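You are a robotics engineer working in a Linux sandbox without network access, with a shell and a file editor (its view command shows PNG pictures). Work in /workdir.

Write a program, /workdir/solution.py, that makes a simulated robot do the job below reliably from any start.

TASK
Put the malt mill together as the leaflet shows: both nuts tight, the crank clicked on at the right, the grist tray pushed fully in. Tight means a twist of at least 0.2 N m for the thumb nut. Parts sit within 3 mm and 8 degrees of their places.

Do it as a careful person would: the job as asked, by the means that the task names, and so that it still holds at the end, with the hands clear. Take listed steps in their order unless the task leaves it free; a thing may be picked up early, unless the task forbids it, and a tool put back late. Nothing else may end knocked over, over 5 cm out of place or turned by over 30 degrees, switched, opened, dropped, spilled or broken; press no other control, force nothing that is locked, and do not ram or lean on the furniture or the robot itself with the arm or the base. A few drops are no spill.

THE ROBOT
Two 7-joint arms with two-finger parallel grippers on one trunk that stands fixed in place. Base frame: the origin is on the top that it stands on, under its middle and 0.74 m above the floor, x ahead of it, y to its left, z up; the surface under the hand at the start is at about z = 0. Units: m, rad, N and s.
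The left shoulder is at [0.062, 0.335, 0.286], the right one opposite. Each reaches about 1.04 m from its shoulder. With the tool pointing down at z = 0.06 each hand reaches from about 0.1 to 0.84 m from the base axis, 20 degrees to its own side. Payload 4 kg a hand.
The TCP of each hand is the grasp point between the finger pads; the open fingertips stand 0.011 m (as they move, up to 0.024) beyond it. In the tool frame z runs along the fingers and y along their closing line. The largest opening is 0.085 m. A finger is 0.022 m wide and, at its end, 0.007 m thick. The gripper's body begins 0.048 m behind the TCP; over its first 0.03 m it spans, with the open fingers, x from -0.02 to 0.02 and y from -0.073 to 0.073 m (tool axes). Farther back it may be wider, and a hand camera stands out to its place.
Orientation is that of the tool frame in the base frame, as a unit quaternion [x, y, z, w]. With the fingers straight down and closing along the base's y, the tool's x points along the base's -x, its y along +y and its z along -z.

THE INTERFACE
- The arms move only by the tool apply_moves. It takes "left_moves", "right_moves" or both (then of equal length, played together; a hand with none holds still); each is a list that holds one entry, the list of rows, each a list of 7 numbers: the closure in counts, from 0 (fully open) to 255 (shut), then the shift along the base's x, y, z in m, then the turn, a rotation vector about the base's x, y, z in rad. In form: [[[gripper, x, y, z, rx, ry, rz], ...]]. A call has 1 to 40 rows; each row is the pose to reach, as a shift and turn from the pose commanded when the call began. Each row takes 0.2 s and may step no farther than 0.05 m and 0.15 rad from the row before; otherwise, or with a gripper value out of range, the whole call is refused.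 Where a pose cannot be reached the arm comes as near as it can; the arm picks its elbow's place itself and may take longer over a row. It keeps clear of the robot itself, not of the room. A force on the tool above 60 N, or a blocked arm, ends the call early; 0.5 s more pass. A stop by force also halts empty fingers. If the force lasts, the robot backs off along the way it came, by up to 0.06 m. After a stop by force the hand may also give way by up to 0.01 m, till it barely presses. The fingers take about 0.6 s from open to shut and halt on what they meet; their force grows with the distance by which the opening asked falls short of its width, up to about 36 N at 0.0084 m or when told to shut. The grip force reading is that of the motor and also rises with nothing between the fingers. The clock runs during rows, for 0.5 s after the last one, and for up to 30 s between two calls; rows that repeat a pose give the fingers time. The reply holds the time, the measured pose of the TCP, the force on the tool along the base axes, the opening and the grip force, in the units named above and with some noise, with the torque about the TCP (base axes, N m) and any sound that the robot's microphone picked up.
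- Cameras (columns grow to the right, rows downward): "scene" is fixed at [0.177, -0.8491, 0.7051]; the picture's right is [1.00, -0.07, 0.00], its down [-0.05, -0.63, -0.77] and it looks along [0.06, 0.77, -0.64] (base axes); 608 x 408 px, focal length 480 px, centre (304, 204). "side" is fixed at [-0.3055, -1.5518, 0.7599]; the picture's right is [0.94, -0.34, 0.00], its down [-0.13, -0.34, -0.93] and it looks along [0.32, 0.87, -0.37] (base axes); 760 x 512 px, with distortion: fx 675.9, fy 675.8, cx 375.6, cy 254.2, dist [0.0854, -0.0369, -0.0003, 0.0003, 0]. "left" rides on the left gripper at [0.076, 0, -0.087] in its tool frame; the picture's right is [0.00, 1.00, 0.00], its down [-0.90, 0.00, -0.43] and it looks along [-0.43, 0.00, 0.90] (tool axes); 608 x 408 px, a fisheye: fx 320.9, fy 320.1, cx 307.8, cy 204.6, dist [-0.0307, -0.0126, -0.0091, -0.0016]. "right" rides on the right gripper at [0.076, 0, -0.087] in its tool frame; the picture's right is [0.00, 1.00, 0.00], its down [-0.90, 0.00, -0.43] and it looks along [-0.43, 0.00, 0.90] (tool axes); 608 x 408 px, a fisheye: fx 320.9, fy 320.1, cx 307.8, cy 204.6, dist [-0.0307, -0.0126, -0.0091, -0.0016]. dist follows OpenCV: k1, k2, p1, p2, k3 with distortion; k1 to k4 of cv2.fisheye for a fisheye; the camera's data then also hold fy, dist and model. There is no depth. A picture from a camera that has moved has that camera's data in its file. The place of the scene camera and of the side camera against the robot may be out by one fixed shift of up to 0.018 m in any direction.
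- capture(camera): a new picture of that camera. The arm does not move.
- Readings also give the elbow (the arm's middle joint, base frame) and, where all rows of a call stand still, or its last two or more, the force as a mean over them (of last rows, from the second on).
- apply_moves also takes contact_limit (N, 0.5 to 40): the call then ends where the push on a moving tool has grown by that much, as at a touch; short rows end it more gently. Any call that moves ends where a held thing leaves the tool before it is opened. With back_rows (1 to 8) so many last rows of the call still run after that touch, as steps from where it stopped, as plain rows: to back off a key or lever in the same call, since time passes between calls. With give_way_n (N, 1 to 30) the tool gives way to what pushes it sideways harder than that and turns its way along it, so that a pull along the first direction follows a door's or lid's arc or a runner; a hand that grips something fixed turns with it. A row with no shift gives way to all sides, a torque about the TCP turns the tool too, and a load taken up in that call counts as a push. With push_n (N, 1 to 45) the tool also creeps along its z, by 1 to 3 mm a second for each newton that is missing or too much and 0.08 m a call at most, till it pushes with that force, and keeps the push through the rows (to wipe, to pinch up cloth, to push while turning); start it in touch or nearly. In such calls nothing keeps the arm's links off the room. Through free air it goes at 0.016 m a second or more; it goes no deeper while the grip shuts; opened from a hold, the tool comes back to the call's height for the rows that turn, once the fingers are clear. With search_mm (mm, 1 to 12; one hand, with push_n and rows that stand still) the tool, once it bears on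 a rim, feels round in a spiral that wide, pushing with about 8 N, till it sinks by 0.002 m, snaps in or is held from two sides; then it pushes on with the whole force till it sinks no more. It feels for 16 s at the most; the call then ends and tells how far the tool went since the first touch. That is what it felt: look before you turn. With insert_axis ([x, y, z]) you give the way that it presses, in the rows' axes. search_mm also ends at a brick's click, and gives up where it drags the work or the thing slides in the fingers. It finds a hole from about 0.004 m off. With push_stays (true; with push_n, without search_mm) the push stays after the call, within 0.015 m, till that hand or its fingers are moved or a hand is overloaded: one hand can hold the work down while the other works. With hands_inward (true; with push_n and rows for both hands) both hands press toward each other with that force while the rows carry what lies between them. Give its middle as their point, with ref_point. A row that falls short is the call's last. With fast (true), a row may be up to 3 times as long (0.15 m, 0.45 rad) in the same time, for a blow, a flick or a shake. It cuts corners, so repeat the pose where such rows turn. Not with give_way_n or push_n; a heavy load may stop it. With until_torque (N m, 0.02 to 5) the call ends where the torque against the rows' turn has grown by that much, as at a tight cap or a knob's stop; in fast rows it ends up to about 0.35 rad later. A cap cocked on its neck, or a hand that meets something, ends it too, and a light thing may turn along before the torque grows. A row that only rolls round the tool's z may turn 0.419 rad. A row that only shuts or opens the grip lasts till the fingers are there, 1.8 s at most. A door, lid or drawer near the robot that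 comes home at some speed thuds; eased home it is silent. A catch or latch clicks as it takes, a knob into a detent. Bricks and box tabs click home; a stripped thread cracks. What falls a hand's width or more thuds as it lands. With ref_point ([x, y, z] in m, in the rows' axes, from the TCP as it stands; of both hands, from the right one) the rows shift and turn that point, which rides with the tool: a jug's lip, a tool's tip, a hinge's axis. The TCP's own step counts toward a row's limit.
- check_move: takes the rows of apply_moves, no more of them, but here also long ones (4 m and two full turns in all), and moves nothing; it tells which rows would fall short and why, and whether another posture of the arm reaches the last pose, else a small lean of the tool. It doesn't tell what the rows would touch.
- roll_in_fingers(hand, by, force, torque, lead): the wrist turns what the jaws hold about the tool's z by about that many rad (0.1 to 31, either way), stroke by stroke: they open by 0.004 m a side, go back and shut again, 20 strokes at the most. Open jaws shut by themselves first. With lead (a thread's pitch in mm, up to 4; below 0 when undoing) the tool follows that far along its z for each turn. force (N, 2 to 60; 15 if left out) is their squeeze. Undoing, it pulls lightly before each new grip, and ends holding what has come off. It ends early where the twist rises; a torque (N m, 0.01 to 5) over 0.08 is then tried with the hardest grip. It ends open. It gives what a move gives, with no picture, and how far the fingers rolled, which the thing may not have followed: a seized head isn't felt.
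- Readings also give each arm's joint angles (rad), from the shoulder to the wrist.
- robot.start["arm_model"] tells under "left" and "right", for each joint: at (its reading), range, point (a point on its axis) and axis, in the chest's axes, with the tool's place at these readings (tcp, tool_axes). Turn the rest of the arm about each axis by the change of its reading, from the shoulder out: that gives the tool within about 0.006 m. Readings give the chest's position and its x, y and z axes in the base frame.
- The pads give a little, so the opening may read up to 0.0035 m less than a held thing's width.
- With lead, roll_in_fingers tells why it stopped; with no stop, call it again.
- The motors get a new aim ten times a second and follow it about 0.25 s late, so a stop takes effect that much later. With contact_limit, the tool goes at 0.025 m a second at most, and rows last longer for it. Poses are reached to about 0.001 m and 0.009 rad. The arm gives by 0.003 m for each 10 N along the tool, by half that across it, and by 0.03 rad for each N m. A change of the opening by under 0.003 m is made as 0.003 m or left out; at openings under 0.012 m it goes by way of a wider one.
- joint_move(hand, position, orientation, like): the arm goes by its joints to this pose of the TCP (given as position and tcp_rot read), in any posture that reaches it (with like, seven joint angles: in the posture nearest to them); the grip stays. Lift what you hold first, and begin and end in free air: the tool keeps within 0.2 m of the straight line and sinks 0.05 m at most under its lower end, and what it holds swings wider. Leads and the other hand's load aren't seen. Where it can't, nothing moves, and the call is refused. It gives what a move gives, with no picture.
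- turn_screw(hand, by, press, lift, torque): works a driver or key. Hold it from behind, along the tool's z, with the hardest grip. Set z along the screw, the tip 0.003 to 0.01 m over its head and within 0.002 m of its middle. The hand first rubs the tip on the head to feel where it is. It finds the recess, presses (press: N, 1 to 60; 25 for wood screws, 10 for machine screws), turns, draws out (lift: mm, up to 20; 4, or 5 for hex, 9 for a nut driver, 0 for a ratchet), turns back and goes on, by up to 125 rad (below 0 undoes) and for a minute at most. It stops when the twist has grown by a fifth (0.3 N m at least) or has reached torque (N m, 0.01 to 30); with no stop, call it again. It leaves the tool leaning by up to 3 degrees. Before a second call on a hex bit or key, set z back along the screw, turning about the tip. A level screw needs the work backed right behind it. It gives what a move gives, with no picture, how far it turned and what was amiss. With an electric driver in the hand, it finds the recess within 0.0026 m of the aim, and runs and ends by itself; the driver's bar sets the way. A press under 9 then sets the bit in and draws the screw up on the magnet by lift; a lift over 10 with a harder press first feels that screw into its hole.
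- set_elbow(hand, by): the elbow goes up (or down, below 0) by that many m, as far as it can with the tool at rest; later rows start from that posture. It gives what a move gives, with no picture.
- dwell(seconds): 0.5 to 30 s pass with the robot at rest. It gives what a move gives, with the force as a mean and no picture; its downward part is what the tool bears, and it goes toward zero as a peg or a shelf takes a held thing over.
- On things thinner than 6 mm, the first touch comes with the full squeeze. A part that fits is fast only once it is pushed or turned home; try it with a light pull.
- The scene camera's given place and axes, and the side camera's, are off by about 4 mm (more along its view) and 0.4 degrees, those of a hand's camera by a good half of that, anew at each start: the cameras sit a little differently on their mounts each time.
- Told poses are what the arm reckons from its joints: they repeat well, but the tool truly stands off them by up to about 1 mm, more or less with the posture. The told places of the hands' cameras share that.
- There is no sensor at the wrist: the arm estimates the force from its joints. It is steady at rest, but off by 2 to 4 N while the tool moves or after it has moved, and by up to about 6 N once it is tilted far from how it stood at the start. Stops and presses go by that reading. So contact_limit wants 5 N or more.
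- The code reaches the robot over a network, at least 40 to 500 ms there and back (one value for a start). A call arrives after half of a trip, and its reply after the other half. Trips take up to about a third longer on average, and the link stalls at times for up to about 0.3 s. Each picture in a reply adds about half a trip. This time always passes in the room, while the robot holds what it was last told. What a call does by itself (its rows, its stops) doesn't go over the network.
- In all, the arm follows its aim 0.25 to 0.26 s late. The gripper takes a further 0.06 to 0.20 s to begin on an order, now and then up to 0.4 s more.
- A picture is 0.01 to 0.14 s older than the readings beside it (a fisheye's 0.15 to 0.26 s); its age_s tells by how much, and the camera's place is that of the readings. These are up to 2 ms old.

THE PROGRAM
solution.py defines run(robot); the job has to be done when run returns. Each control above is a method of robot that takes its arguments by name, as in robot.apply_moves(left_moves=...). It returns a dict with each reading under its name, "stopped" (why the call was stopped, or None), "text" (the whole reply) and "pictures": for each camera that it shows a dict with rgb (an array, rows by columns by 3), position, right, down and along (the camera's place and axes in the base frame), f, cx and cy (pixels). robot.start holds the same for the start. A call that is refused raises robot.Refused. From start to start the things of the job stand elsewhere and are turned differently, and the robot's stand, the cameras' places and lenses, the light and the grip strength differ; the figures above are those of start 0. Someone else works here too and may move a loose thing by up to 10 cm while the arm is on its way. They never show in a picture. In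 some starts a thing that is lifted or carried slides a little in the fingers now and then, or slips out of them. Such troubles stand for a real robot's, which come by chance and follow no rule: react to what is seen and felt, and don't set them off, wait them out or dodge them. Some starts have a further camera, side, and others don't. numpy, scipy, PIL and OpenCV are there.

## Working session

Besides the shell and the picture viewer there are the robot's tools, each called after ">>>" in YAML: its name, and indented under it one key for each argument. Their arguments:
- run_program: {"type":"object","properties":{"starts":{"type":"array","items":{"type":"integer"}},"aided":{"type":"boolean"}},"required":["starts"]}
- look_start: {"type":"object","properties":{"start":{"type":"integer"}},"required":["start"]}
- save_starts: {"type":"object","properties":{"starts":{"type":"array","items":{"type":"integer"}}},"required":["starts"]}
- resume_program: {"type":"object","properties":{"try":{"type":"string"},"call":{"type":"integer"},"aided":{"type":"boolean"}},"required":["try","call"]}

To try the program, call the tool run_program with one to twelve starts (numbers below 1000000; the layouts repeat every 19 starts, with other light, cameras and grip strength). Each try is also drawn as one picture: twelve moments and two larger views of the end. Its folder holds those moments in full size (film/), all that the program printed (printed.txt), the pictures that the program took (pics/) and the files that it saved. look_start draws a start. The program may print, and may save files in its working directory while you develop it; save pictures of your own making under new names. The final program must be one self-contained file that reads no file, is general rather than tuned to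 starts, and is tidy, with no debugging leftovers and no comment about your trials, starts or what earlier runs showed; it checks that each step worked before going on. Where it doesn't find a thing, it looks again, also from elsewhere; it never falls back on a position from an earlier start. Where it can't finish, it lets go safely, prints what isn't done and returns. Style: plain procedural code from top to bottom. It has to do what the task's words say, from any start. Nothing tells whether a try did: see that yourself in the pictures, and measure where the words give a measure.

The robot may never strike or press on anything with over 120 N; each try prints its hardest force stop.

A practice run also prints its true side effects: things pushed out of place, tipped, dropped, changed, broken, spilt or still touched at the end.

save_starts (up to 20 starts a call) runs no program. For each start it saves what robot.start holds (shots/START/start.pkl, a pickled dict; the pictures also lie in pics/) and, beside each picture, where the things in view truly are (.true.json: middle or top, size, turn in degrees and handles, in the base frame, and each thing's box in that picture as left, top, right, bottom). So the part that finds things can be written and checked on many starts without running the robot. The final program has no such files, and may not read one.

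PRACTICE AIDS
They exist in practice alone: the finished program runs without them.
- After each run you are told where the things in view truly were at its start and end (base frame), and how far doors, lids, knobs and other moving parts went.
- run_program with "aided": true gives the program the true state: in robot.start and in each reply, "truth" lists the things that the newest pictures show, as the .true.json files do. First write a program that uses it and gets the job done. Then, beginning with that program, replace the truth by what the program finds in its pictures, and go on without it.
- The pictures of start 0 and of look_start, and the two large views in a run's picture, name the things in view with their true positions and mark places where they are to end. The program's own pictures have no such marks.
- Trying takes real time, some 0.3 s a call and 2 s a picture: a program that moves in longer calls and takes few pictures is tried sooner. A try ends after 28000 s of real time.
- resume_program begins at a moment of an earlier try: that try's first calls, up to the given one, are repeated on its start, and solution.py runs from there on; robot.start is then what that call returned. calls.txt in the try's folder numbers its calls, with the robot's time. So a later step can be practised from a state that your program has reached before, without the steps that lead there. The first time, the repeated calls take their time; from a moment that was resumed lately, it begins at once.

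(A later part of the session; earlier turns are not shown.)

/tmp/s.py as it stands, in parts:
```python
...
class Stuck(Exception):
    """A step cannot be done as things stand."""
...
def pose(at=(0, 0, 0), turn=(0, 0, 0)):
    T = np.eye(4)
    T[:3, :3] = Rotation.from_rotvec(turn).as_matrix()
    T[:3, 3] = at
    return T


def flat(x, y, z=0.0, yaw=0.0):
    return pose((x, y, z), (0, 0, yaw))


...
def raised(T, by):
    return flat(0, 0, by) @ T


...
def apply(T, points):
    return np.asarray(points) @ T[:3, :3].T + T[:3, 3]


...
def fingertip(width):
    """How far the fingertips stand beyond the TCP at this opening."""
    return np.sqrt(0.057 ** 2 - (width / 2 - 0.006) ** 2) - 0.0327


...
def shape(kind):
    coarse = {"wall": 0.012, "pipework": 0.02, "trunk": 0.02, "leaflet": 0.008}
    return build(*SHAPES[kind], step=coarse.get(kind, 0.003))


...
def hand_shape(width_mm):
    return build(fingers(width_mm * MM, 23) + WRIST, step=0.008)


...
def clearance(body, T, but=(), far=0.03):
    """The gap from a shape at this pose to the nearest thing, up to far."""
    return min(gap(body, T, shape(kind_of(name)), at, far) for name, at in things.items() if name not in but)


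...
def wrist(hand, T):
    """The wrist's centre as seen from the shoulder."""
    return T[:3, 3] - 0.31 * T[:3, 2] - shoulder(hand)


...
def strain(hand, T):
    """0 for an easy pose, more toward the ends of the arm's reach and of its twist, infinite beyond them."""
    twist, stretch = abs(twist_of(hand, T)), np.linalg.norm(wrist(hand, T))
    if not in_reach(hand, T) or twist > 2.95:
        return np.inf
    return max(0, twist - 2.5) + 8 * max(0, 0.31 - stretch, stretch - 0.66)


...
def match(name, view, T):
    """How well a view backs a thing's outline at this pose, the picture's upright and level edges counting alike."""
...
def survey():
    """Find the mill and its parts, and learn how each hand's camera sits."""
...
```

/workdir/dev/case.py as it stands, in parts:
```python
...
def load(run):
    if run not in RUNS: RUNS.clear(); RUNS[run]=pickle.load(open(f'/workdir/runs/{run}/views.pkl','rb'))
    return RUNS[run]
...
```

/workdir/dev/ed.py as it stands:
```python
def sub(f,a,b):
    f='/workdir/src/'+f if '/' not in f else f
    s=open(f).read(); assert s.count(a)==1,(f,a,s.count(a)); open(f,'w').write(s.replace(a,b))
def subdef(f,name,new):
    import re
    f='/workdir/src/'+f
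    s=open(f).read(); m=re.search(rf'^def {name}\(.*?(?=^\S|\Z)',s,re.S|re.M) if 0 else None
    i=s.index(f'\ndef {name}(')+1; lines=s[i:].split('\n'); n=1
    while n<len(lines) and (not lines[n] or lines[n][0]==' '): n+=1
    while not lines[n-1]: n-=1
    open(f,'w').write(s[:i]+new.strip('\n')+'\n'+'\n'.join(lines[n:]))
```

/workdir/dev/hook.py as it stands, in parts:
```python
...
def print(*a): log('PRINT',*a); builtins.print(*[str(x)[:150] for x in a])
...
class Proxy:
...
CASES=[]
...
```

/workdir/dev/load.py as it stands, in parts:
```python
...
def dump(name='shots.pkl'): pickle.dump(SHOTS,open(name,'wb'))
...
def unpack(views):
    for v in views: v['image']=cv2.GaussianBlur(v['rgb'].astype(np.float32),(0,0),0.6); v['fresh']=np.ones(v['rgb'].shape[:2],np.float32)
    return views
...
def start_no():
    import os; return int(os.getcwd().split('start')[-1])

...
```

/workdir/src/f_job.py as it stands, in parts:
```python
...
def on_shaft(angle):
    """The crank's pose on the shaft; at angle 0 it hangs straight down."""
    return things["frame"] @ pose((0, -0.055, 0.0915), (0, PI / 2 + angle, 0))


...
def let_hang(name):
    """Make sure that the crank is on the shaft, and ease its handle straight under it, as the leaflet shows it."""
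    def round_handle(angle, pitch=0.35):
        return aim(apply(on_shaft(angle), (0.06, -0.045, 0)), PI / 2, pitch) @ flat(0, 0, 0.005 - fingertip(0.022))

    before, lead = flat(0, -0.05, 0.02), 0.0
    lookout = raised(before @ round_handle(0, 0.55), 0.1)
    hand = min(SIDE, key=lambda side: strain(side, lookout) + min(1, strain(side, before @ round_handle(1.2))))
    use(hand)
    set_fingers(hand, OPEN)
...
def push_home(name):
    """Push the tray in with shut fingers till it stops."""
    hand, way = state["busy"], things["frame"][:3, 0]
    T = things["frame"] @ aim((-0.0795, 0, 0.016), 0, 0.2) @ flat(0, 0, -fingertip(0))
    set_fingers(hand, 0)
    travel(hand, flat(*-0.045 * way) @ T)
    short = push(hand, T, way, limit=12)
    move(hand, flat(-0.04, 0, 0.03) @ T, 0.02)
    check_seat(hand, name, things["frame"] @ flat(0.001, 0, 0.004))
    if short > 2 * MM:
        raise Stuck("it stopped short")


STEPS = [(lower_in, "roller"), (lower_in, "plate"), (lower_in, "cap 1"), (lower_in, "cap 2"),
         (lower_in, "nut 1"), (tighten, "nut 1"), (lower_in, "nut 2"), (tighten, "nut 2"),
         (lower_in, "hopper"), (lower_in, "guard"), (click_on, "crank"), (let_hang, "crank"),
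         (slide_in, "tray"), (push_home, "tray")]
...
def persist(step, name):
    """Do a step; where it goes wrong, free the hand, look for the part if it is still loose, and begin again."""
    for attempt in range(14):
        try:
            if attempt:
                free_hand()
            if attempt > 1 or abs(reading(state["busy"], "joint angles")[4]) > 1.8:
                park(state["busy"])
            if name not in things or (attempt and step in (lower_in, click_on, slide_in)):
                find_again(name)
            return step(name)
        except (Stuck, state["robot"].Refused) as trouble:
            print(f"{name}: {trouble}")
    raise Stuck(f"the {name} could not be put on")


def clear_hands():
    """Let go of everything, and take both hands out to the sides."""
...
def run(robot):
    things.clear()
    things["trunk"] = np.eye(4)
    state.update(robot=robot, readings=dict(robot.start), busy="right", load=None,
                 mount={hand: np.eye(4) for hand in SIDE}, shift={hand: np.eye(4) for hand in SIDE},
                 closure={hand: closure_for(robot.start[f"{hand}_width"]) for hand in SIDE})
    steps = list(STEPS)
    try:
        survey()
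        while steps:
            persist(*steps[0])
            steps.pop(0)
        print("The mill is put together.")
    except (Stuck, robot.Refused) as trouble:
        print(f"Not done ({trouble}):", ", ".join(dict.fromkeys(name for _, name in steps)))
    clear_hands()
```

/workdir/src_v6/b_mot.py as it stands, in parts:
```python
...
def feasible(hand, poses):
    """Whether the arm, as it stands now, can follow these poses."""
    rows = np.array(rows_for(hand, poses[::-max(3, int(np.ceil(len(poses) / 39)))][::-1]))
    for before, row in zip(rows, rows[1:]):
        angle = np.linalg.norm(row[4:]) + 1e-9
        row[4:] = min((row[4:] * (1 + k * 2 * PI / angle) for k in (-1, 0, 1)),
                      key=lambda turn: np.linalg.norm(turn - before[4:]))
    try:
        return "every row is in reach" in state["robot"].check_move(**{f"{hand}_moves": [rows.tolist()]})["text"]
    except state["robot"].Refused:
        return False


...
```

```bash
cd /workdir; cat > /tmp/e4.py <<'E'
exec(open('/workdir/dev/ed.py').read())
sub('f_job.py','''    if short > 2 * MM:
        raise Stuck("it stopped short")''','''    if short > 3 * MM:
        raise Stuck("it stopped short")''')
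sub('f_job.py','''    def round_handle(angle, pitch=0.35):
        return aim(apply(on_shaft(angle), (0.06, -0.045, 0)), PI / 2, pitch) @ flat(0, 0, 0.005 - fingertip(0.022))

    before, lead = flat(0, -0.05, 0.02), 0.0
    lookout = raised(before @ round_handle(0, 0.55), 0.1)
    hand = min(SIDE, key=lambda side: strain(side, lookout) + min(1, strain(side, before @ round_handle(1.2))))
''','''    def round_handle(angle, pitch=0.35, lean=0.15):
        handle = pose(apply(on_shaft(angle), (0.06, -0.045, 0)), lean * Y)
        return handle @ aim((0, 0, 0), PI / 2, pitch) @ flat(0, 0, 0.005 - fingertip(0.022))

    hand, before, lead = "right", flat(0, -0.05, 0.02), 0.0
    lookout = raised(before @ round_handle(0, 0.55, 0), 0.1)
''')
E
python /tmp/e4.py
cat > /tmp/t1.py <<'E'
exec(open('/workdir/dev/load.py').read())
for F in ((0.297,0.02),(0.347,-0.08),(0.397,0.07),(0.347,0.02),(0.397,-0.03)):
    things.clear(); things['frame']=things['wall']=things['pipework']=f=flat(*F)
    things['hopper']=f@flat(0.021,0,0.11); things['guard']=f@flat(0.021,0,0.174); things['roller']=f@flat(0,0,0.0915)
    things['nut 1']=f@flat(-0.021,-0.04,0.11); things['cap 1']=f@flat(0,-0.04,0.098); things['leaflet']=f@flat(0.095,-0.08)
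    for lean in (0,0.15):
        def rh(angle): return pose(apply(on_shaft(angle), (0.06, -0.045, 0)), lean * Y) @ aim((0, 0, 0), PI / 2, 0.35) @ flat(0, 0, 0.005 - fingertip(0.022))
        out=[]
        for a in (-1.7,-1.2,-0.6,0,0.6,1.2,1.7):
            T=rh(a); B=flat(0,-0.05,0.02)@T
            cr=gap(hand_shape(45),T,shape('crank'),on_shaft(a),0.03)
            out.append(f"{a}: c{clearance(hand_shape(45),T)/MM:.0f}/{cr/MM:.0f} r{np.linalg.norm(wrist('right',B)):.3f}")
        print(F,lean,' | '.join(out))
E
python /tmp/t1.py; cat src/e_find.py
```

```text
(0.297, 0.02) 0 -1.7: c17/12 r0.340 | -1.2: c10/12 r0.325 | -0.6: c16/11 r0.297 | 0: c19/12 r0.263 | 0.6: c16/11 r0.237 | 1.2: c10/12 r0.231 | 1.7: c17/12 r0.244
(0.297, 0.02) 0.15 -1.7: c15/12 r0.379 | -1.2: c9/12 r0.366 | -0.6: c16/10 r0.338 | 0: c19/11 r0.304 | 0.6: c16/11 r0.276 | 1.2: c9/10 r0.267 | 1.7: c15/12 r0.277
(0.347, -0.08) 0 -1.7: c17/12 r0.373 | -1.2: c10/12 r0.359 | -0.6: c16/11 r0.330 | 0: c19/12 r0.295 | 0.6: c16/11 r0.265 | 1.2: c10/12 r0.256 | 1.7: c17/12 r0.267
(0.347, -0.08) 0.15 -1.7: c15/12 r0.415 | -1.2: c9/12 r0.402 | -0.6: c16/10 r0.374 | 0: c19/11 r0.339 | 0.6: c16/11 r0.308 | 1.2: c9/10 r0.296 | 1.7: c15/12 r0.305
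(0.397, 0.07) 0 -1.7: c17/12 r0.443 | -1.2: c10/12 r0.431 | -0.6: c16/11 r0.404 | 0: c19/12 r0.371 | 0.6: c16/11 r0.344 | 1.2: c10/12 r0.333 | 1.7: c17/12 r0.341
(0.397, 0.07) 0.15 -1.7: c15/12 r0.483 | -1.2: c9/12 r0.472 | -0.6: c16/10 r0.446 | 0: c19/11 r0.413 | 0.6: c16/11 r0.384 | 1.2: c9/10 r0.371 | 1.7: c15/12 r0.378
(0.347, 0.02) 0 -1.7: c17/12 r0.384 | -1.2: c10/12 r0.371 | -0.6: c16/11 r0.343 | 0: c19/12 r0.309 | 0.6: c16/11 r0.281 | 1.2: c10/12 r0.272 | 1.7: c17/12 r0.282
(0.347, 0.02) 0.15 -1.7: c15/12 r0.425 | -1.2: c9/12 r0.413 | -0.6: c16/10 r0.385 | 0: c19/11 r0.351 | 0.6: c16/11 r0.322 | 1.2: c9/10 r0.310 | 1.7: c15/12 r0.319
(0.397, -0.03) 0 -1.7: c17/12 r0.422 | -1.2: c10/12 r0.409 | -0.6: c16/11 r0.381 | 0: c19/12 r0.346 | 0.6: c16/11 r0.316 | 1.2: c10/12 r0.304 | 1.7: c17/12 r0.313
(0.397, -0.03) 0.15 -1.7: c15/12 r0.464 | -1.2: c9/12 r0.453 | -0.6: c16/10 r0.425 | 0: c19/11 r0.390 | 0.6: c16/11 r0.359 | 1.2: c9/10 r0.346 | 1.7: c15/12 r0.353


# ---------------------------------------------------------------- finding things

LYING = [4 * MM, 4 * MM, 0, 0, 0, 0.08]
ASKEW = [4 * MM, 4 * MM, 4 * MM, 0.08, 0.08, 0.08]
YELLOW = {"cap": (0.4, 1), "nut": (0.4, 1), "rack": (0.4, 1), "plate": (0, 0.8), "roller": (0, 0.4)}
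STANDS = {"roller": "cradle", "plate": "rack"}
SURE = {"roller": 0.28, "crank": 0.38, "guard": 0.36, "hopper": 0.42, "tray": 0.45, "plate": 0.45, "nut": 0.48}
TILTS = [tilt * np.array([np.cos(a), np.sin(a), 0]) for tilt in np.linspace(0, PI, 13)
         for a in np.linspace(0, 2 * PI, max(1, 4 * round(5 * np.sin(tilt))), endpoint=False)]


def square(point, half):
    return point[0] - half, point[0] + half, point[1] - half, point[1] + half


def yellow_share(name, views, T):
    """How much of the top of a thing at this pose has the colour of brass, copper or wood."""
    points = apply(T, shape(kind_of(name))["points"])
    top = points[points[:, 2] > points[:, 2].max() - 3 * MM]
    top = 0.7 * top + 0.3 * top.mean(0)
    colours = []
    for view in views:
        pixels = pixels_of(view, top[in_sight(view, name, top)]).round().astype(int)
        colours += [view["rgb"][v, u] / 1.0 for u, v in pixels]
    return np.mean([red > 1.25 * blue + 10 for red, _, blue in colours] or 0)


def plausible(name, views, T):
    """Whether a part at this pose would keep out of the table and of the other things, and has its colour."""
    kind, points = kind_of(name), apply(T, shape(kind_of(name))["points"])
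    sunk = min(gaps(points, shape(kind_of(other)), at, 0).min() for other, at in things.items()
               if other not in (name, STANDS.get(kind), "trunk", "leaflet"))
    least, most = YELLOW.get(kind, (0, 1))
    return sunk > -3.5 * MM and points[:, 2].min() > -1.8 * MM and least <= yellow_share(name, views, T) <= most


def lies_still(name, T):
    """Whether a part at this pose has its middle over the places where it touches the table or other things."""
    body, near = shape(kind_of(name)), 3.5 * MM
    points = apply(T, body["skin"])
    touches = [points[points[:, 2] < 2 * MM]]
    for other, at in things.items():
        corners = apply(at, shape(kind_of(other))["skin"])
        touches += [points[gaps(points, shape(kind_of(other)), at, near) < near],
                    corners[gaps(corners, body, T, near) < near]]
    touches = np.float32(np.vstack(touches)[:, :2] / MM)
    return (len(touches) > 0 and points[:, 2].min() > -2 * MM
            and cv2.pointPolygonTest(cv2.convexHull(touches), points.mean(0)[:2] / MM, True) > -6)


def best_first(found):
    return sorted(found, key=lambda hit: -hit[0])


def distinct(name, found, apart):
    """Of scored poses, the best first, those that differ from every better one by at least that much."""
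    kept = []
    for score, T in best_first(found):
        marks = np.vstack([bounds(name, T), apply(T, shape(kind_of(name))["points"].mean(0))])
        if all(np.abs(marks - other).max() > apart for other in kept):
            kept.append(marks)
            yield score, T


def search(name, views, area, lying, count=8):
    """The places in an area where the views may show a part that lies in one of these ways, as (merit, pose)."""
    found = []
    for score, T in candidates(name, lying, views, area, np.arange(0, 2 * PI, 0.1), count):
        T, backing = fit(name, views, T, LYING)
        found.append((score * backing, T))
    return best_first(found)


def overview(hand, shift=0.0):
    """Tool poses high over a hand's half of the table."""
    return [aim((x - shift, (y - shift) * SIDE[hand], 0.36), SIDE[hand] * PI / 2)
            for x, y in ((0.34, 0.34), (0.42, 0.15), (0.25, -0.03))]


def look_from(hand, choices):
    """One picture for each list of tool poses, from the first of them that the hand can get to."""
    use(hand)
    set_fingers(hand, OPEN)
    views = []
    for poses in choices:
        for T in poses:
            way = strain(hand, T) < 0.5 and room(hand, T) > 0.02 and clear_way(hand, T)
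            if way:
                play(hand, way)
                views.append(look(hand))
                break
    return views


def look_round(point, away):
    """Pictures of a point from three sides and about that far away."""
    def facing(yaw, height, share):
        at = point + share * ([0.3, 0, point[2]] - point) + height * Z
        lean = np.cross(-Z, (point - at) / np.linalg.norm(point - at))
        return pose(at, lean) @ aim((0, 0, 0), yaw)

    def unhandy(hand):
        return abs(np.hypot(*(point - shoulder(hand))[:2]) - 0.42) - 0.06 * (hand == state["busy"])

    hand = min(SIDE, key=unhandy)
    return look_from(hand, [[facing(SIDE[hand] * (yaw + aside), away + more, share) for share, more, aside
                             in product((0, 0.25, 0.5), (0, 0.06, 0.14), (0, 0.6, -0.6))] for yaw in (0.5, 2.3, 4.1)])


def find_frame(views):
    """Note where the frame stands, and with it the fixed things around; returns whether the views show it."""
    fits = [fit("frame", views, T, LYING)
            for _, T in candidates("frame", [np.eye(4)], views, (0.2, 0.5, -0.25, 0.25), (-0.1, 0, 0.1), 3)]
    T = max(fits, key=lambda found: found[1])[0]
    if sum(fit("frame", [view], T, LYING, 4)[1] > 0.35 for view in views) >= 2:
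        things.update(frame=T, wall=T, pipework=T)
    return "frame" in things


def find_leaflet(views):
    """Note where the leaflet stands behind the frame."""
    def best(found, slack):
        fits = [(score, *fit("leaflet", views, T, [0.02, 0.02, 0, 0, 0, 0.05], slack)) for score, T in found]
        return best_first([(score * backing, T) for score, T, backing in fits])[0][1]

    x, y = things["frame"][:2, 3]
    area = x + 0.07, x + 0.18, y - 0.15, y + 0.15
    T = best(candidates("leaflet", [np.eye(4)], views, area, np.linspace(-0.2, 0.2, 21), 12), 14)
    things["leaflet"] = best([(1, T @ flat(dx, 0)) for dx in np.arange(-0.016, 0.041, 0.008)], 0)


def find_parts(views):
    """Note where the parts lie as they were laid out, the roller on its cradle and the plate in its rack."""
    y = things["frame"][1, 3]
    for name in ("hopper", "tray", "guard", "roller", "crank", "rack", "cap 1", "cap 2", "nut 1", "nut 2"):
        rest = raised(rests(name)[0], 5.5 * MM * (name == "roller"))
        for merit, T in search(name, views, (0.04, 0.64, y - 0.42, y + 0.45), [rest]):
            if merit > 0.12 and name not in things and plausible(name, views, T):
                things[name] = T
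        if name == "roller" and name in things:
            things["cradle"] = raised(things[name], -rest[2, 3])
        if name == "rack" and name in things:
            things["plate"] = raised(things[name], 4 * MM)


def survey():
    """Find the mill and its parts, and learn how each hand's camera sits."""
    for hand in SIDE:
        bearing, radius, _, twist = polar(hand, tool(hand), twist_now(hand))[:4]
        move(hand, from_polar(hand, bearing, min(radius, 0.36), 0.42, twist, 0, 0))
    for shift in (0.0, 0.04, -0.04):
        high = {}
        for hand in SIDE:
            use(hand)
            by_joints(hand, raised(overview(hand, shift)[0], 0.02))
            high[hand] = look_from(hand, [[T] for T in overview(hand, shift)])
        views = high["left"] + high["right"]
        if find_frame(views):
            break
    else:
        raise Stuck("the mill's frame was not found")
    find_leaflet(views)
    for hand in ("right", "left"):
        close = look_from(hand, [[things["frame"] @ flat(0, 0, 0, SIDE[hand] * yaw) @ aim((0.014, 0, z))
                                  for z in (0.175, 0.2)] for yaw in (0, 2.1, 4.2)])
        calibrate(hand, high[hand][1:] + close)
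    find_leaflet(views)
    find_parts(views)
    state.update({"overview": views, "laid out": dict(things)})


def freshness(name, views, T):
    """The share of the edges of a thing at this pose that fall on fresh pixels."""
    points = shape(kind_of(name))["points"]
    pixels = [pixels_of(view, apply(T, points[visible(view, name, T)])).round().astype(int) for view in views]
    return np.mean([view["fresh"][v, u] for view, those in zip(views, pixels) for u, v in those] or not views)


def look_again():
    """The first overview taken anew, fresh only where it has changed. Parts that were knocked about are noted anew."""
    views = []
    for before in sorted(state["overview"], key=lambda view: view["hand"] != state["busy"]):
        for view in look_from(before["hand"], [[before["tool"]]]):
            note_changes(view, before)
            views.append(view)
    moved = [name for name, T in things.items() if kind_of(name) in PINCHES and T[2, 3] < 0.06
             and freshness(name, views, T) > 0.6]
    for name, was in [(name, things.pop(name)) for name in moved]:
        for merit, T in search(name, views, square(was[:, 3], 0.2), [flat(*-was[:2, 3]) @ was] + rests(name), 3):
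            if merit > 0.1 and name not in things and plausible(name, views, T):
                things[name] = T
    return views


def rounds_for(name):
    """Ever new sets of views over the table, fresh where a missing part may show in them."""
    if name in state["laid out"]:
        first = box(*((bounds(name, state["laid out"][name]) / MM + [[-5], [5]]).T.ravel()))
        views = look_again()
        for view in views:
            cv2.fillConvexPoly(view["fresh"], cv2.convexHull(pixels_of(view, first).round().astype(np.int32)), 1)
        yield views
    for shift in (0.04, -0.04):
        views = [view for hand in SIDE for view in look_from(hand, [[T] for T in overview(hand, shift)])]
        note_known(views)
        yield views


def closely(name, far, last, middle, half, lift):
    """The merit and the pose of a part within half of this place and up to lift above the table, however it leans.

    Close views show its edges; the far ones bear out that it did not lie there at first. It was last known at last."""
    def rated(T, spread):
        T, backing = fit(name, views, T, spread)
        T = righted(name, T)
        liking, free = (1, fit(name, views, T, ASKEW)[0]) if spread is LYING else (0.85 + 0.05 * T[2, 2], T)
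        liking *= 1 if lies_still(name, free) else 0.7
        return plausible(name, views, T) * liking * backing * freshness(name, far, T), T

    views, area, level = look_round(middle, 0.13), square(middle, half), rests(name)
    if not views:
        return 0, None
    note_known(views)
    lying = [T for _, T in search(name, views, area, level, 2)]
    tilted = [on_table(name, turn) for turn in TILTS]
    found = candidates(name, level + tilted, views, area, np.arange(0, 2 * PI, 0.14), 1, lift)
    found[len(level):] = islice(distinct(name, found[len(level):], 4 * MM), 24)
    leaning = lying[:3] + [T for _, T in found]
    if last is not None and last[2, 3] > 0.06 and np.hypot(*(last[:2, 3] - middle[:2])) < half:
        leaning += [raised(last, by) @ pose(turn=turn) for by in np.arange(-0.048, 0.013, 0.006)
                    for turn in product((0, 0.1, -0.1), (0, 0.1, -0.1), [0])]
    leaning = [rated(fit(name, views, T, ASKEW, 6)[0], ASKEW) for T in leaning]
    finalists = [(T, LYING) for _, T in islice(distinct(name, [rated(T, LYING) for T in lying], MM), 2)]
    finalists += [(T, ASKEW) for _, T in islice(distinct(name, leaning, 2 * MM), 4)]
    if kind_of(name) == "nut":
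        finalists += [(T @ pose((0, 0, 18 * MM), PI * X), spread) for T, spread in finalists if abs(T[2, 2]) < 0.9]
    if name in state["laid out"] and distance(state["laid out"][name], pose(middle)) < 0.05:
        finalists.append((state["laid out"][name], LYING))
    found = []
    for T, spread in finalists:
        things[name] = T
        note_known(views, name)
        del things[name]
        found.append(rated(T, spread))
    return best_first(found)[0]


def suspects(name, views):
    """The likeliest places of a part on the table, and the mill: each as its middle, half its width and its height."""
    found = [(merit, T) for merit, T in search(name, views, (0.0, 0.7, -0.6, 0.6), rests(name), 4)
             if merit > 0.005 and all(gap(shape(kind_of(name)), T, shape(kind), things[kind], 0) > -0.01
                                      for kind in ("wall", "pipework"))]
    places = [(merit, bounds(name, T).mean(0), 0.03, 0.025) for merit, T in islice(distinct(name, found, 0.04), 3)]
    top = max(bounds(kind, things[kind])[1, 2] for kind in ("frame", "hopper") if kind in things)
    return [place[1:] for place in best_first(places + [(0.06, apply(things["frame"], (0, 0, top - 0.04)), 0.07, top)])]


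def find_again(name):
    """Look over the table for a part that is not where it was, and make sure of it from close by."""
    last, sure, best = things.pop(name, None), SURE.get(kind_of(name), 0.55), (0, None)
    for views in rounds_for(name):
        for place in suspects(name, views):
            if best[0] < 0.8 * sure:
                best = best_first([best, closely(name, views, last, *place)])[0]
        if best[0] > 0.5 * sure:
            things[name] = best[1]
            return
    raise Stuck("it was not found")
```

```bash
cd /workdir; cat > /tmp/e5.py <<'E'
exec(open('/workdir/dev/ed.py').read())
sub('f_job.py','''    """Do a step; where it goes wrong, free the hand, look for the part if it is still loose, and begin again."""''','''    """Do a step, and return whether it worked.

    Where it goes wrong, free the hand, look for the part if it is still loose, and begin again."""''')
sub('f_job.py','''            return step(name)
''','''            step(name)
            return True
''')
sub('f_job.py','''    raise Stuck(f"the {name} could not be put on")
''','''    return False
''')
sub('f_job.py','''    steps = list(STEPS)
    try:
        survey()
        while steps:
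            persist(*steps[0])
            steps.pop(0)
        print("The mill is put together.")
    except (Stuck, robot.Refused) as trouble:
        print(f"Not done ({trouble}):", ", ".join(dict.fromkeys(name for _, name in steps)))
    clear_hands()
''','''    undone = {(step, name): f"{name} ({step.__name__.replace('_', ' ')})" for step, name in STEPS}
    try:
        survey()
        for step, name in STEPS:
            if persist(step, name):
                del undone[step, name]
            elif step is not let_hang:
                break
    except (Stuck, robot.Refused) as trouble:
        print(trouble)
    clear_hands()
    print("Not done: " + ", ".join(undone.values()) if undone else "The mill is put together.")
''')
E
python /tmp/e5.py; awk 'length>120' src/*.py
cat > solution.py <<'E'
exec(open('/workdir/dev/hook.py').read())
def run(robot):
    V,S,C=pickle.load(open(f'/workdir/runs/039_start{start_no()}/views.pkl','rb'))
    k=[k for k,v in S.items() if v[0]=='let_hang'][0]; things.update(S[k][2]); state.update(S[k][3])
    state.update(robot=Proxy(robot),readings=dict(robot.start))
    for v in V[:6]: v['rgb']=cv2.imdecode(v['rgb'],1)
    state['overview']=unpack(V[:6])
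    try:
        for step,name in STEPS[-3:]: print(step.__name__,persist(step,name))
        clear_hands()
    finally: pickle.dump((VIEWS,SNAP,CASES),open('views.pkl','wb'))
E
```

```text
(no output)
```

>>> resume_program:
  try: "039_start198"
  call: 323

```text
start 198: the program ran to its end; ended at 860 s after 70 calls; force stops 0; side effects: none; picture: runs/040_start198/film.png
truly, at the start (base frame, m): fluted roller middle [0.346, -0.241, 0.023], turned 180.0 degrees; crush plate middle [0.165, -0.11, 0.032], turned -90.0 degrees; bearing cap middle [0.131, 0.016, 0.006], turned 71.0 degrees; bearing cap middle [0.263, -0.11, 0.006], turned 95.0 degrees; hopper middle [0.285, 0.32, 0.042], turned -179.0 degrees; finger guard middle [0.315, 0.213, 0.014], turned 175.0 degrees; grist tray middle [0.281, -0.366, 0.02], turned -92.0 degrees; thumb nut middle [0.191, 0.164, 0.007], turned 42.0 degrees; thumb nut middle [0.16, 0.078, 0.007], turned -142.0 degrees; crank middle [0.245, -0.218, 0.011], turned -21.0 degrees; leaflet middle [0.514, 0.001, 0.133], turned -91.0 degrees; drilled pipe middle [0.292, -0.444, 0.017], turned -90.0 degrees
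truly, at the end (base frame, m): fluted roller middle [0.297, 0.01, 0.092], turned 180.0 degrees; crush plate middle [0.318, 0.02, 0.096], turned -90.0 degrees; bearing cap middle [0.297, -0.021, 0.104], turned 90.0 degrees; bearing cap middle [0.297, 0.06, 0.104], turned 90.0 degrees; hopper middle [0.319, 0.02, 0.152], turned 90.0 degrees; finger guard middle [0.318, 0.02, 0.188], turned 90.0 degrees; grist tray middle [0.286, 0.02, 0.024], turned -90.0 degrees; thumb nut middle [0.276, -0.02, 0.117], turned -4.0 degrees; thumb nut middle [0.276, 0.06, 0.117], turned 171.0 degrees; crank middle [0.296, -0.067, 0.062], turned 180.0 degrees; drilled pipe middle [0.292, -0.544, 0.017], turned -90.0 degrees; stop end middle [0.17, -0.545, 0.019], turned -90.0 degrees; drilled pipe middle [0.292, -0.494, 0.017], turned -90.0 degrees; stop end middle [0.17, -0.495, 0.019], turned -90.0 degrees; four-way tee middle [0.331, -0.72, 0.022], turned -90.0 degrees; drilled pipe middle [0.292, -0.444, 0.017], turned -90.0 degrees
let_hang True
slide_in True
push_home True
```

>>> resume_program:
  try: "039_start217"
  call: 322

```text
start 217: the program ran to its end; ended at 906 s after 107 calls; force stops 0; side effects: none; picture: runs/041_start217/film.png
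truly, at the start (base frame, m): fluted roller middle [0.346, -0.241, 0.023], turned 180.0 degrees; crush plate middle [0.165, -0.11, 0.032], turned -90.0 degrees; bearing cap middle [0.131, 0.017, 0.006], turned 71.0 degrees; bearing cap middle [0.263, -0.11, 0.006], turned 95.0 degrees; hopper middle [0.285, 0.32, 0.042], turned -179.0 degrees; finger guard middle [0.315, 0.213, 0.014], turned 175.0 degrees; grist tray middle [0.281, -0.366, 0.02], turned -92.0 degrees; thumb nut middle [0.191, 0.164, 0.007], turned 42.0 degrees; thumb nut middle [0.16, 0.078, 0.007], turned -142.0 degrees; crank middle [0.245, -0.218, 0.011], turned -21.0 degrees; leaflet middle [0.514, 0.001, 0.133], turned -90.0 degrees; drilled pipe middle [0.292, -0.444, 0.017], turned -90.0 degrees
truly, at the end (base frame, m): fluted roller middle [0.297, 0.01, 0.092], turned -180.0 degrees; crush plate middle [0.318, 0.02, 0.096], turned -90.0 degrees; bearing cap middle [0.297, -0.02, 0.104], turned 90.0 degrees; bearing cap middle [0.297, 0.06, 0.104], turned 90.0 degrees; hopper middle [0.318, 0.021, 0.152], turned 90.0 degrees; finger guard middle [0.318, 0.021, 0.188], turned 90.0 degrees; grist tray middle [0.285, 0.019, 0.024], turned -90.0 degrees; thumb nut middle [0.276, 0.06, 0.117], turned -3.0 degrees; thumb nut middle [0.276, -0.02, 0.117], turned -37.0 degrees; crank middle [0.299, -0.067, 0.062], turned 0.0 degrees; drilled pipe middle [0.292, -0.544, 0.017], turned -90.0 degrees; stop end middle [0.17, -0.545, 0.019], turned -90.0 degrees; drilled pipe middle [0.292, -0.494, 0.017], turned -90.0 degrees; stop end middle [0.17, -0.495, 0.019], turned -90.0 degrees; four-way tee middle [0.332, -0.72, 0.022], turned -90.0 degrees; drilled pipe middle [0.292, -0.444, 0.017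], turned -90.0 degrees
let_hang True
slide_in True
push_home True
```

```bash
cd /workdir; for r in 040_start198 041_start217; do grep -v "fit crank" runs/$r/log.txt | cut -c1-200 | head -36; python - <<E
import re,collections
best={}
for l in open('runs/$r/log.txt'):
    m=re.match(r'    fit crank v\[(\d+)\] b([\d.]+)',l)
    if m: best.setdefault(m[1],[]).append((float(m[2]),l))
for k,v in best.items():
    i=max(range(len(v)),key=lambda i:v[i][0]); print(k,round(-1.8+0.1*i,1),v[i][1].strip())
E
done
```

```text
persist t715.1 let_hang crank
    apply t731.9 r p(358.1,-84.5,119.9) F[0.0, 0.0, 1.5] w45.1 q[ 0.3  0.5 -0.1  2.1 -0.5  0.7 -1.6] {} 
    apply t739.1 r p(297.3,-85.6,48.7) F[0.9, -0.5, 0.5] w21.6 q[ 0.2  0.6 -0.3  2.3 -0.7  0.3 -1.4] {} 
PRINT let_hang True
persist t745.6 slide_in tray
  take t745.6 tray
  choose tray of 1 cpu 1.7 checks 0 None
  choose tray of 288 cpu 10.0 checks 10 ('right', 'lean', 0, 0, 'to', '(288.7,201.3,0.0)', 0)
  pick t745.6 tray right cost 0.5 w2
    fit tray v[2] b0.64 d(-0.3,-0.4,0.0) r(0.0,0.0,-0.1) at(294.7,-365.3,0.0)
    apply t775.0 r p(339.0,-366.5,45.6) F[-1.0, -0.4, 1.5] w22.4 q[-0.4  0.5 -0.3  2.4  0.5  0.3  1.1] {} 
    width 0.0029 grip 36.5
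  set_down t778.0 right
  bring t778.0 right
    fit tray v[3] m0.67 d(-0.1,0.8,1.8) r(0.3,-0.1,-0.0) at(289.1,200.5,28.0)
    fit frame v[3] b0.45 d(0.9,-0.2,0.0) r(0.0,0.0,0.1) at(297.7,20.9,0.0)
    apply t792.0 r p(319.3,171.1,45.9) F[-1.0, 0.1, -1.3] w2.9 q[ 0.9  0.9 -0.3  1.4  0.3  0.9 -0.6] {} touch
  release t792.0 right
  choose tray of 1 cpu 1.3 checks 2 ('right', 'lean', 0, 0, 'to', '(269.8,21.1,10.0)', 0)
  pick t795.2 tray right cost 0.0 w8
    fit tray v[4] b0.59 d(1.1,0.3,0.0) r(0.0,0.0,-0.2) at(289.8,201.6,0.0)
    apply t809.4 r p(248.1,243.7,38.6) F[0.1, 0.3, 1.6] w27.9 q[ 1.   1.1 -0.7  1.2  0.7  1.1  0.7] {} 
    width 0.0079 grip 42.4
  bring t812.5 right
    fit tray v[5] m0.47 d(-1.9,1.1,0.8) r(0.0,-1.3,0.5) at(200.9,21.2,10.4)
    fit frame v[5] b0.00 d(0.0,0.0,0.0) r(0.0,0.0,0.0) at(296.8,21.1,-0.0)
    apply t826.8 r p(210.4,19.6,49.7) F[-0.4, 1.1, 1.0] w7.9 q[ 0.6  0.8 -0.8  2.   0.8  0.7  1.2] {} 
    apply t828.6 r p(210.4,20.4,42.6) F[-0.9, -0.7, 2.2] w7.9 q[ 0.6  0.8 -0.8  2.   0.9  0.7  1.2] {} touch
  release t828.6 right
PRINT slide_in True
persist t832.0 push_home tray
    apply t840.4 r p(212.2,21.6,39.3) F[-1.5, -1.3, 0.8] w0.0 q[ 0.9  0.7 -0.7  2.1  1.1  0.7  0.8] {} touch
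  check_seat t842.3 right tray
    fit tray v[6] b0.56 d(1.8,-0.2,-0.6) r(-0.1,0.7,0.2) at(299.6,21.0,3.4)
    fit frame v[6] b0.55 d(0.8,-0.5,0.3) r(0.0,0.0,0.1) at(297.6,20.7,0.3)
PRINT push_home True
0 -1.7 fit crank v[0] b0.48 d(-0.4,-0.2,1.3) r(-0.0,-3.1,-0.0) at(298.1,-34.1,91.9)
1 0.0 fit crank v[1] b0.42 d(-0.0,-0.6,0.4) r(-0.0,2.1,-0.0) at(297.3,-34.5,91.5)
persist t720.9 let_hang crank
    apply t737.1 r p(288.1,-87.5,50.4) F[1.1, 3.0, -0.1] w44.7 q[ 0.3  0.6 -0.2  2.3 -0.9  0.3 -1.2] {} 
    apply t740.0 r p(301.6,-87.7,49.2) F[0.5, 1.8, -1.8] w22.0 q[ 0.3  0.6 -0.2  2.3 -0.9  0.4 -1.2] {} 
    apply t753.1 r p(303.1,-88.0,50.0) F[2.0, 2.6, -0.5] w44.7 q[ 0.3  0.6 -0.2  2.3 -0.8  0.4 -1.3] {} 
    apply t755.2 r p(299.9,-86.7,48.8) F[2.1, 1.1, -0.1] w22.0 q[ 0.3  0.6 -0.2  2.3 -0.8  0.4 -1.3] {} 
    apply t768.5 r p(304.3,-87.1,49.7) F[0.2, 0.5, -1.3] w44.7 q[ 0.3  0.6 -0.2  2.3 -0.8  0.4 -1.3] {} 
    apply t771.3 r p(298.3,-87.0,49.5) F[0.7, 0.2, -2.3] w22.0 q[ 0.3  0.6 -0.2  2.3 -0.8  0.3 -1.3] {} 
    apply t784.4 r p(304.8,-87.1,49.2) F[1.3, 1.0, -2.0] w45.2 q[ 0.3  0.6 -0.2  2.3 -0.8  0.4 -1.3] {} 
    apply t787.3 r p(295.6,-87.0,49.9) F[1.1, 2.4, -1.7] w22.0 q[ 0.3  0.6 -0.3  2.3 -0.8  0.3 -1.3] {} 
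PRINT let_hang True
persist t793.3 slide_in tray
  take t793.3 tray
  choose tray of 1 cpu 1.4 checks 0 None
  choose tray of 288 cpu 8.3 checks 10 ('right', 'lean', 0, 0, 'to', '(288.7,201.3,0.0)', 0)
  pick t793.3 tray right cost 0.5 w2
    fit tray v[5] b0.63 d(0.7,1.0,0.0) r(0.0,0.0,0.5) at(293.8,-365.8,0.0)
    apply t819.0 r p(337.7,-367.3,45.8) F[-0.6, 1.2, 0.2] w21.5 q[-0.3  0.5 -0.2  2.4  0.4  0.3  1.3] {} 
    width 0.0027 grip 30.9
  set_down t821.9 right
  bring t821.9 right
    fit tray v[6] m0.63 d(-1.1,-0.5,2.2) r(0.4,-0.6,0.4) at(287.4,200.9,27.9)
    fit frame v[6] b0.46 d(-0.2,1.7,-0.2) r(0.0,0.0,0.0) at(297.0,21.0,-0.2)
    fit tray v[7] m0.65 d(-0.1,0.2,0.2) r(0.2,-0.1,0.0) at(288.5,202.5,30.4)
    fit frame v[7] b0.46 d(-0.3,1.6,-0.2) r(0.0,0.0,0.1) at(296.9,20.8,-0.2)
    apply t838.3 r p(320.9,172.8,46.0) F[1.0, 0.0, -0.6] w2.7 q[ 1.   0.9 -0.3  1.4  0.3  0.9 -0.5] {} touch
  release t838.3 right
  choose tray of 1 cpu 1.2 checks 2 ('right', 'lean', 0, 0, 'to', '(270.2,19.2,10.0)', 0)
  pick t841.4 tray right cost 0.0 w8
    fit tray v[8] b0.61 d(0.8,2.3,0.0) r(0.0,0.0,0.0) at(289.4,203.6,0.0)
    apply t854.8 r p(247.1,245.4,38.7) F[-0.7, 0.5, -0.9] w27.5 q[ 1.   1.  -0.6  1.2  0.6  1.1  0.7] {} 
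    width 0.008 grip 35.9
  bring t857.7 right
    fit tray v[9] m0.44 d(-3.3,1.1,3.1) r(0.4,-2.2,0.4) at(202.9,18.8,8.6)
    fit frame v[9] b0.00 d(0.0,0.0,0.0) r(0.0,0.0,0.0) at(297.2,19.2,-0.0)
    fit tray v[10] m0.49 d(-1.5,-0.2,0.5) r(0.6,1.7,-0.2) at(198.4,20.3,7.3)
    fit frame v[10] b0.00 d(0.0,0.0,0.0) r(0.0,0.0,0.0) at(297.2,19.2,-0.0)
0 0.1 fit crank v[0] b0.41 d(-0.0,-0.2,-0.6) r(0.0,5.4,0.0) at(296.7,-36.0,91.5)
1 0.1 fit crank v[1] b0.43 d(-0.2,0.0,-0.5) r(0.0,-8.3,-0.0) at(296.7,-35.8,91.7)
2 -0.2 fit crank v[2] b0.39 d(0.2,-0.3,-0.4) r(0.0,7.3,0.0) at(296.9,-36.1,91.3)
3 -0.2 fit crank v[3] b0.39 d(0.1,-0.2,-0.2) r(0.0,7.3,0.0) at(297.0,-36.0,91.4)
4 -0.2 fit crank v[4] b0.41 d(0.3,0.0,-0.3) r(0.0,7.6,0.0) at(296.9,-35.7,91.2)
```

View /workdir/runs/040_start198/film.png

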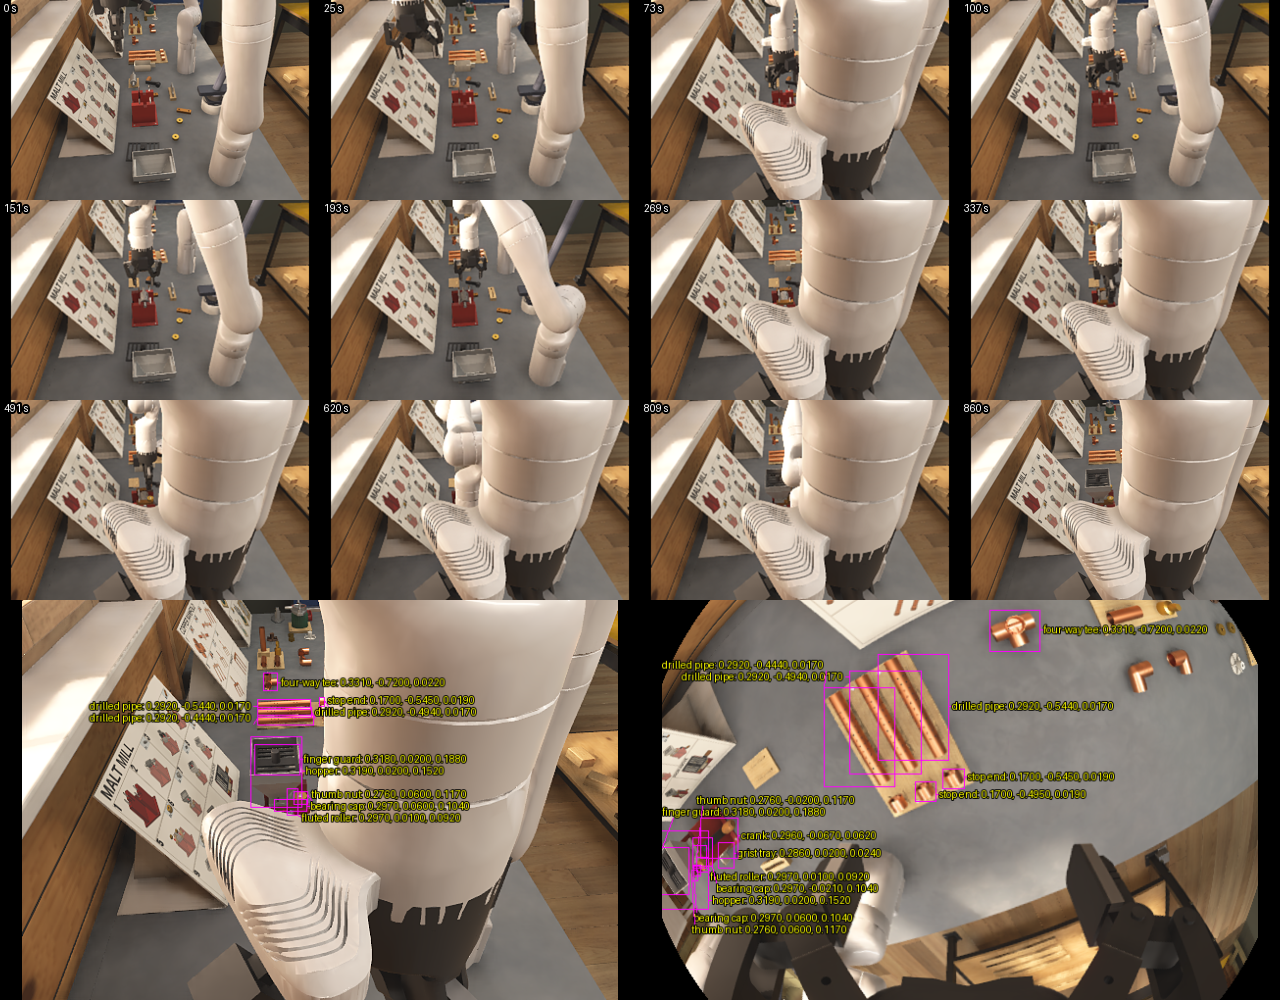

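```bash
cd /workdir; cat src/*.py > solution.py; python -m py_compile solution.py; awk 'length>120' solution.py; wc -l solution.py; grep -n "open(\|truth\|pickle" solution.py; cp solution.py dev/solution_042.py
```

```text
1572 solution.py
```

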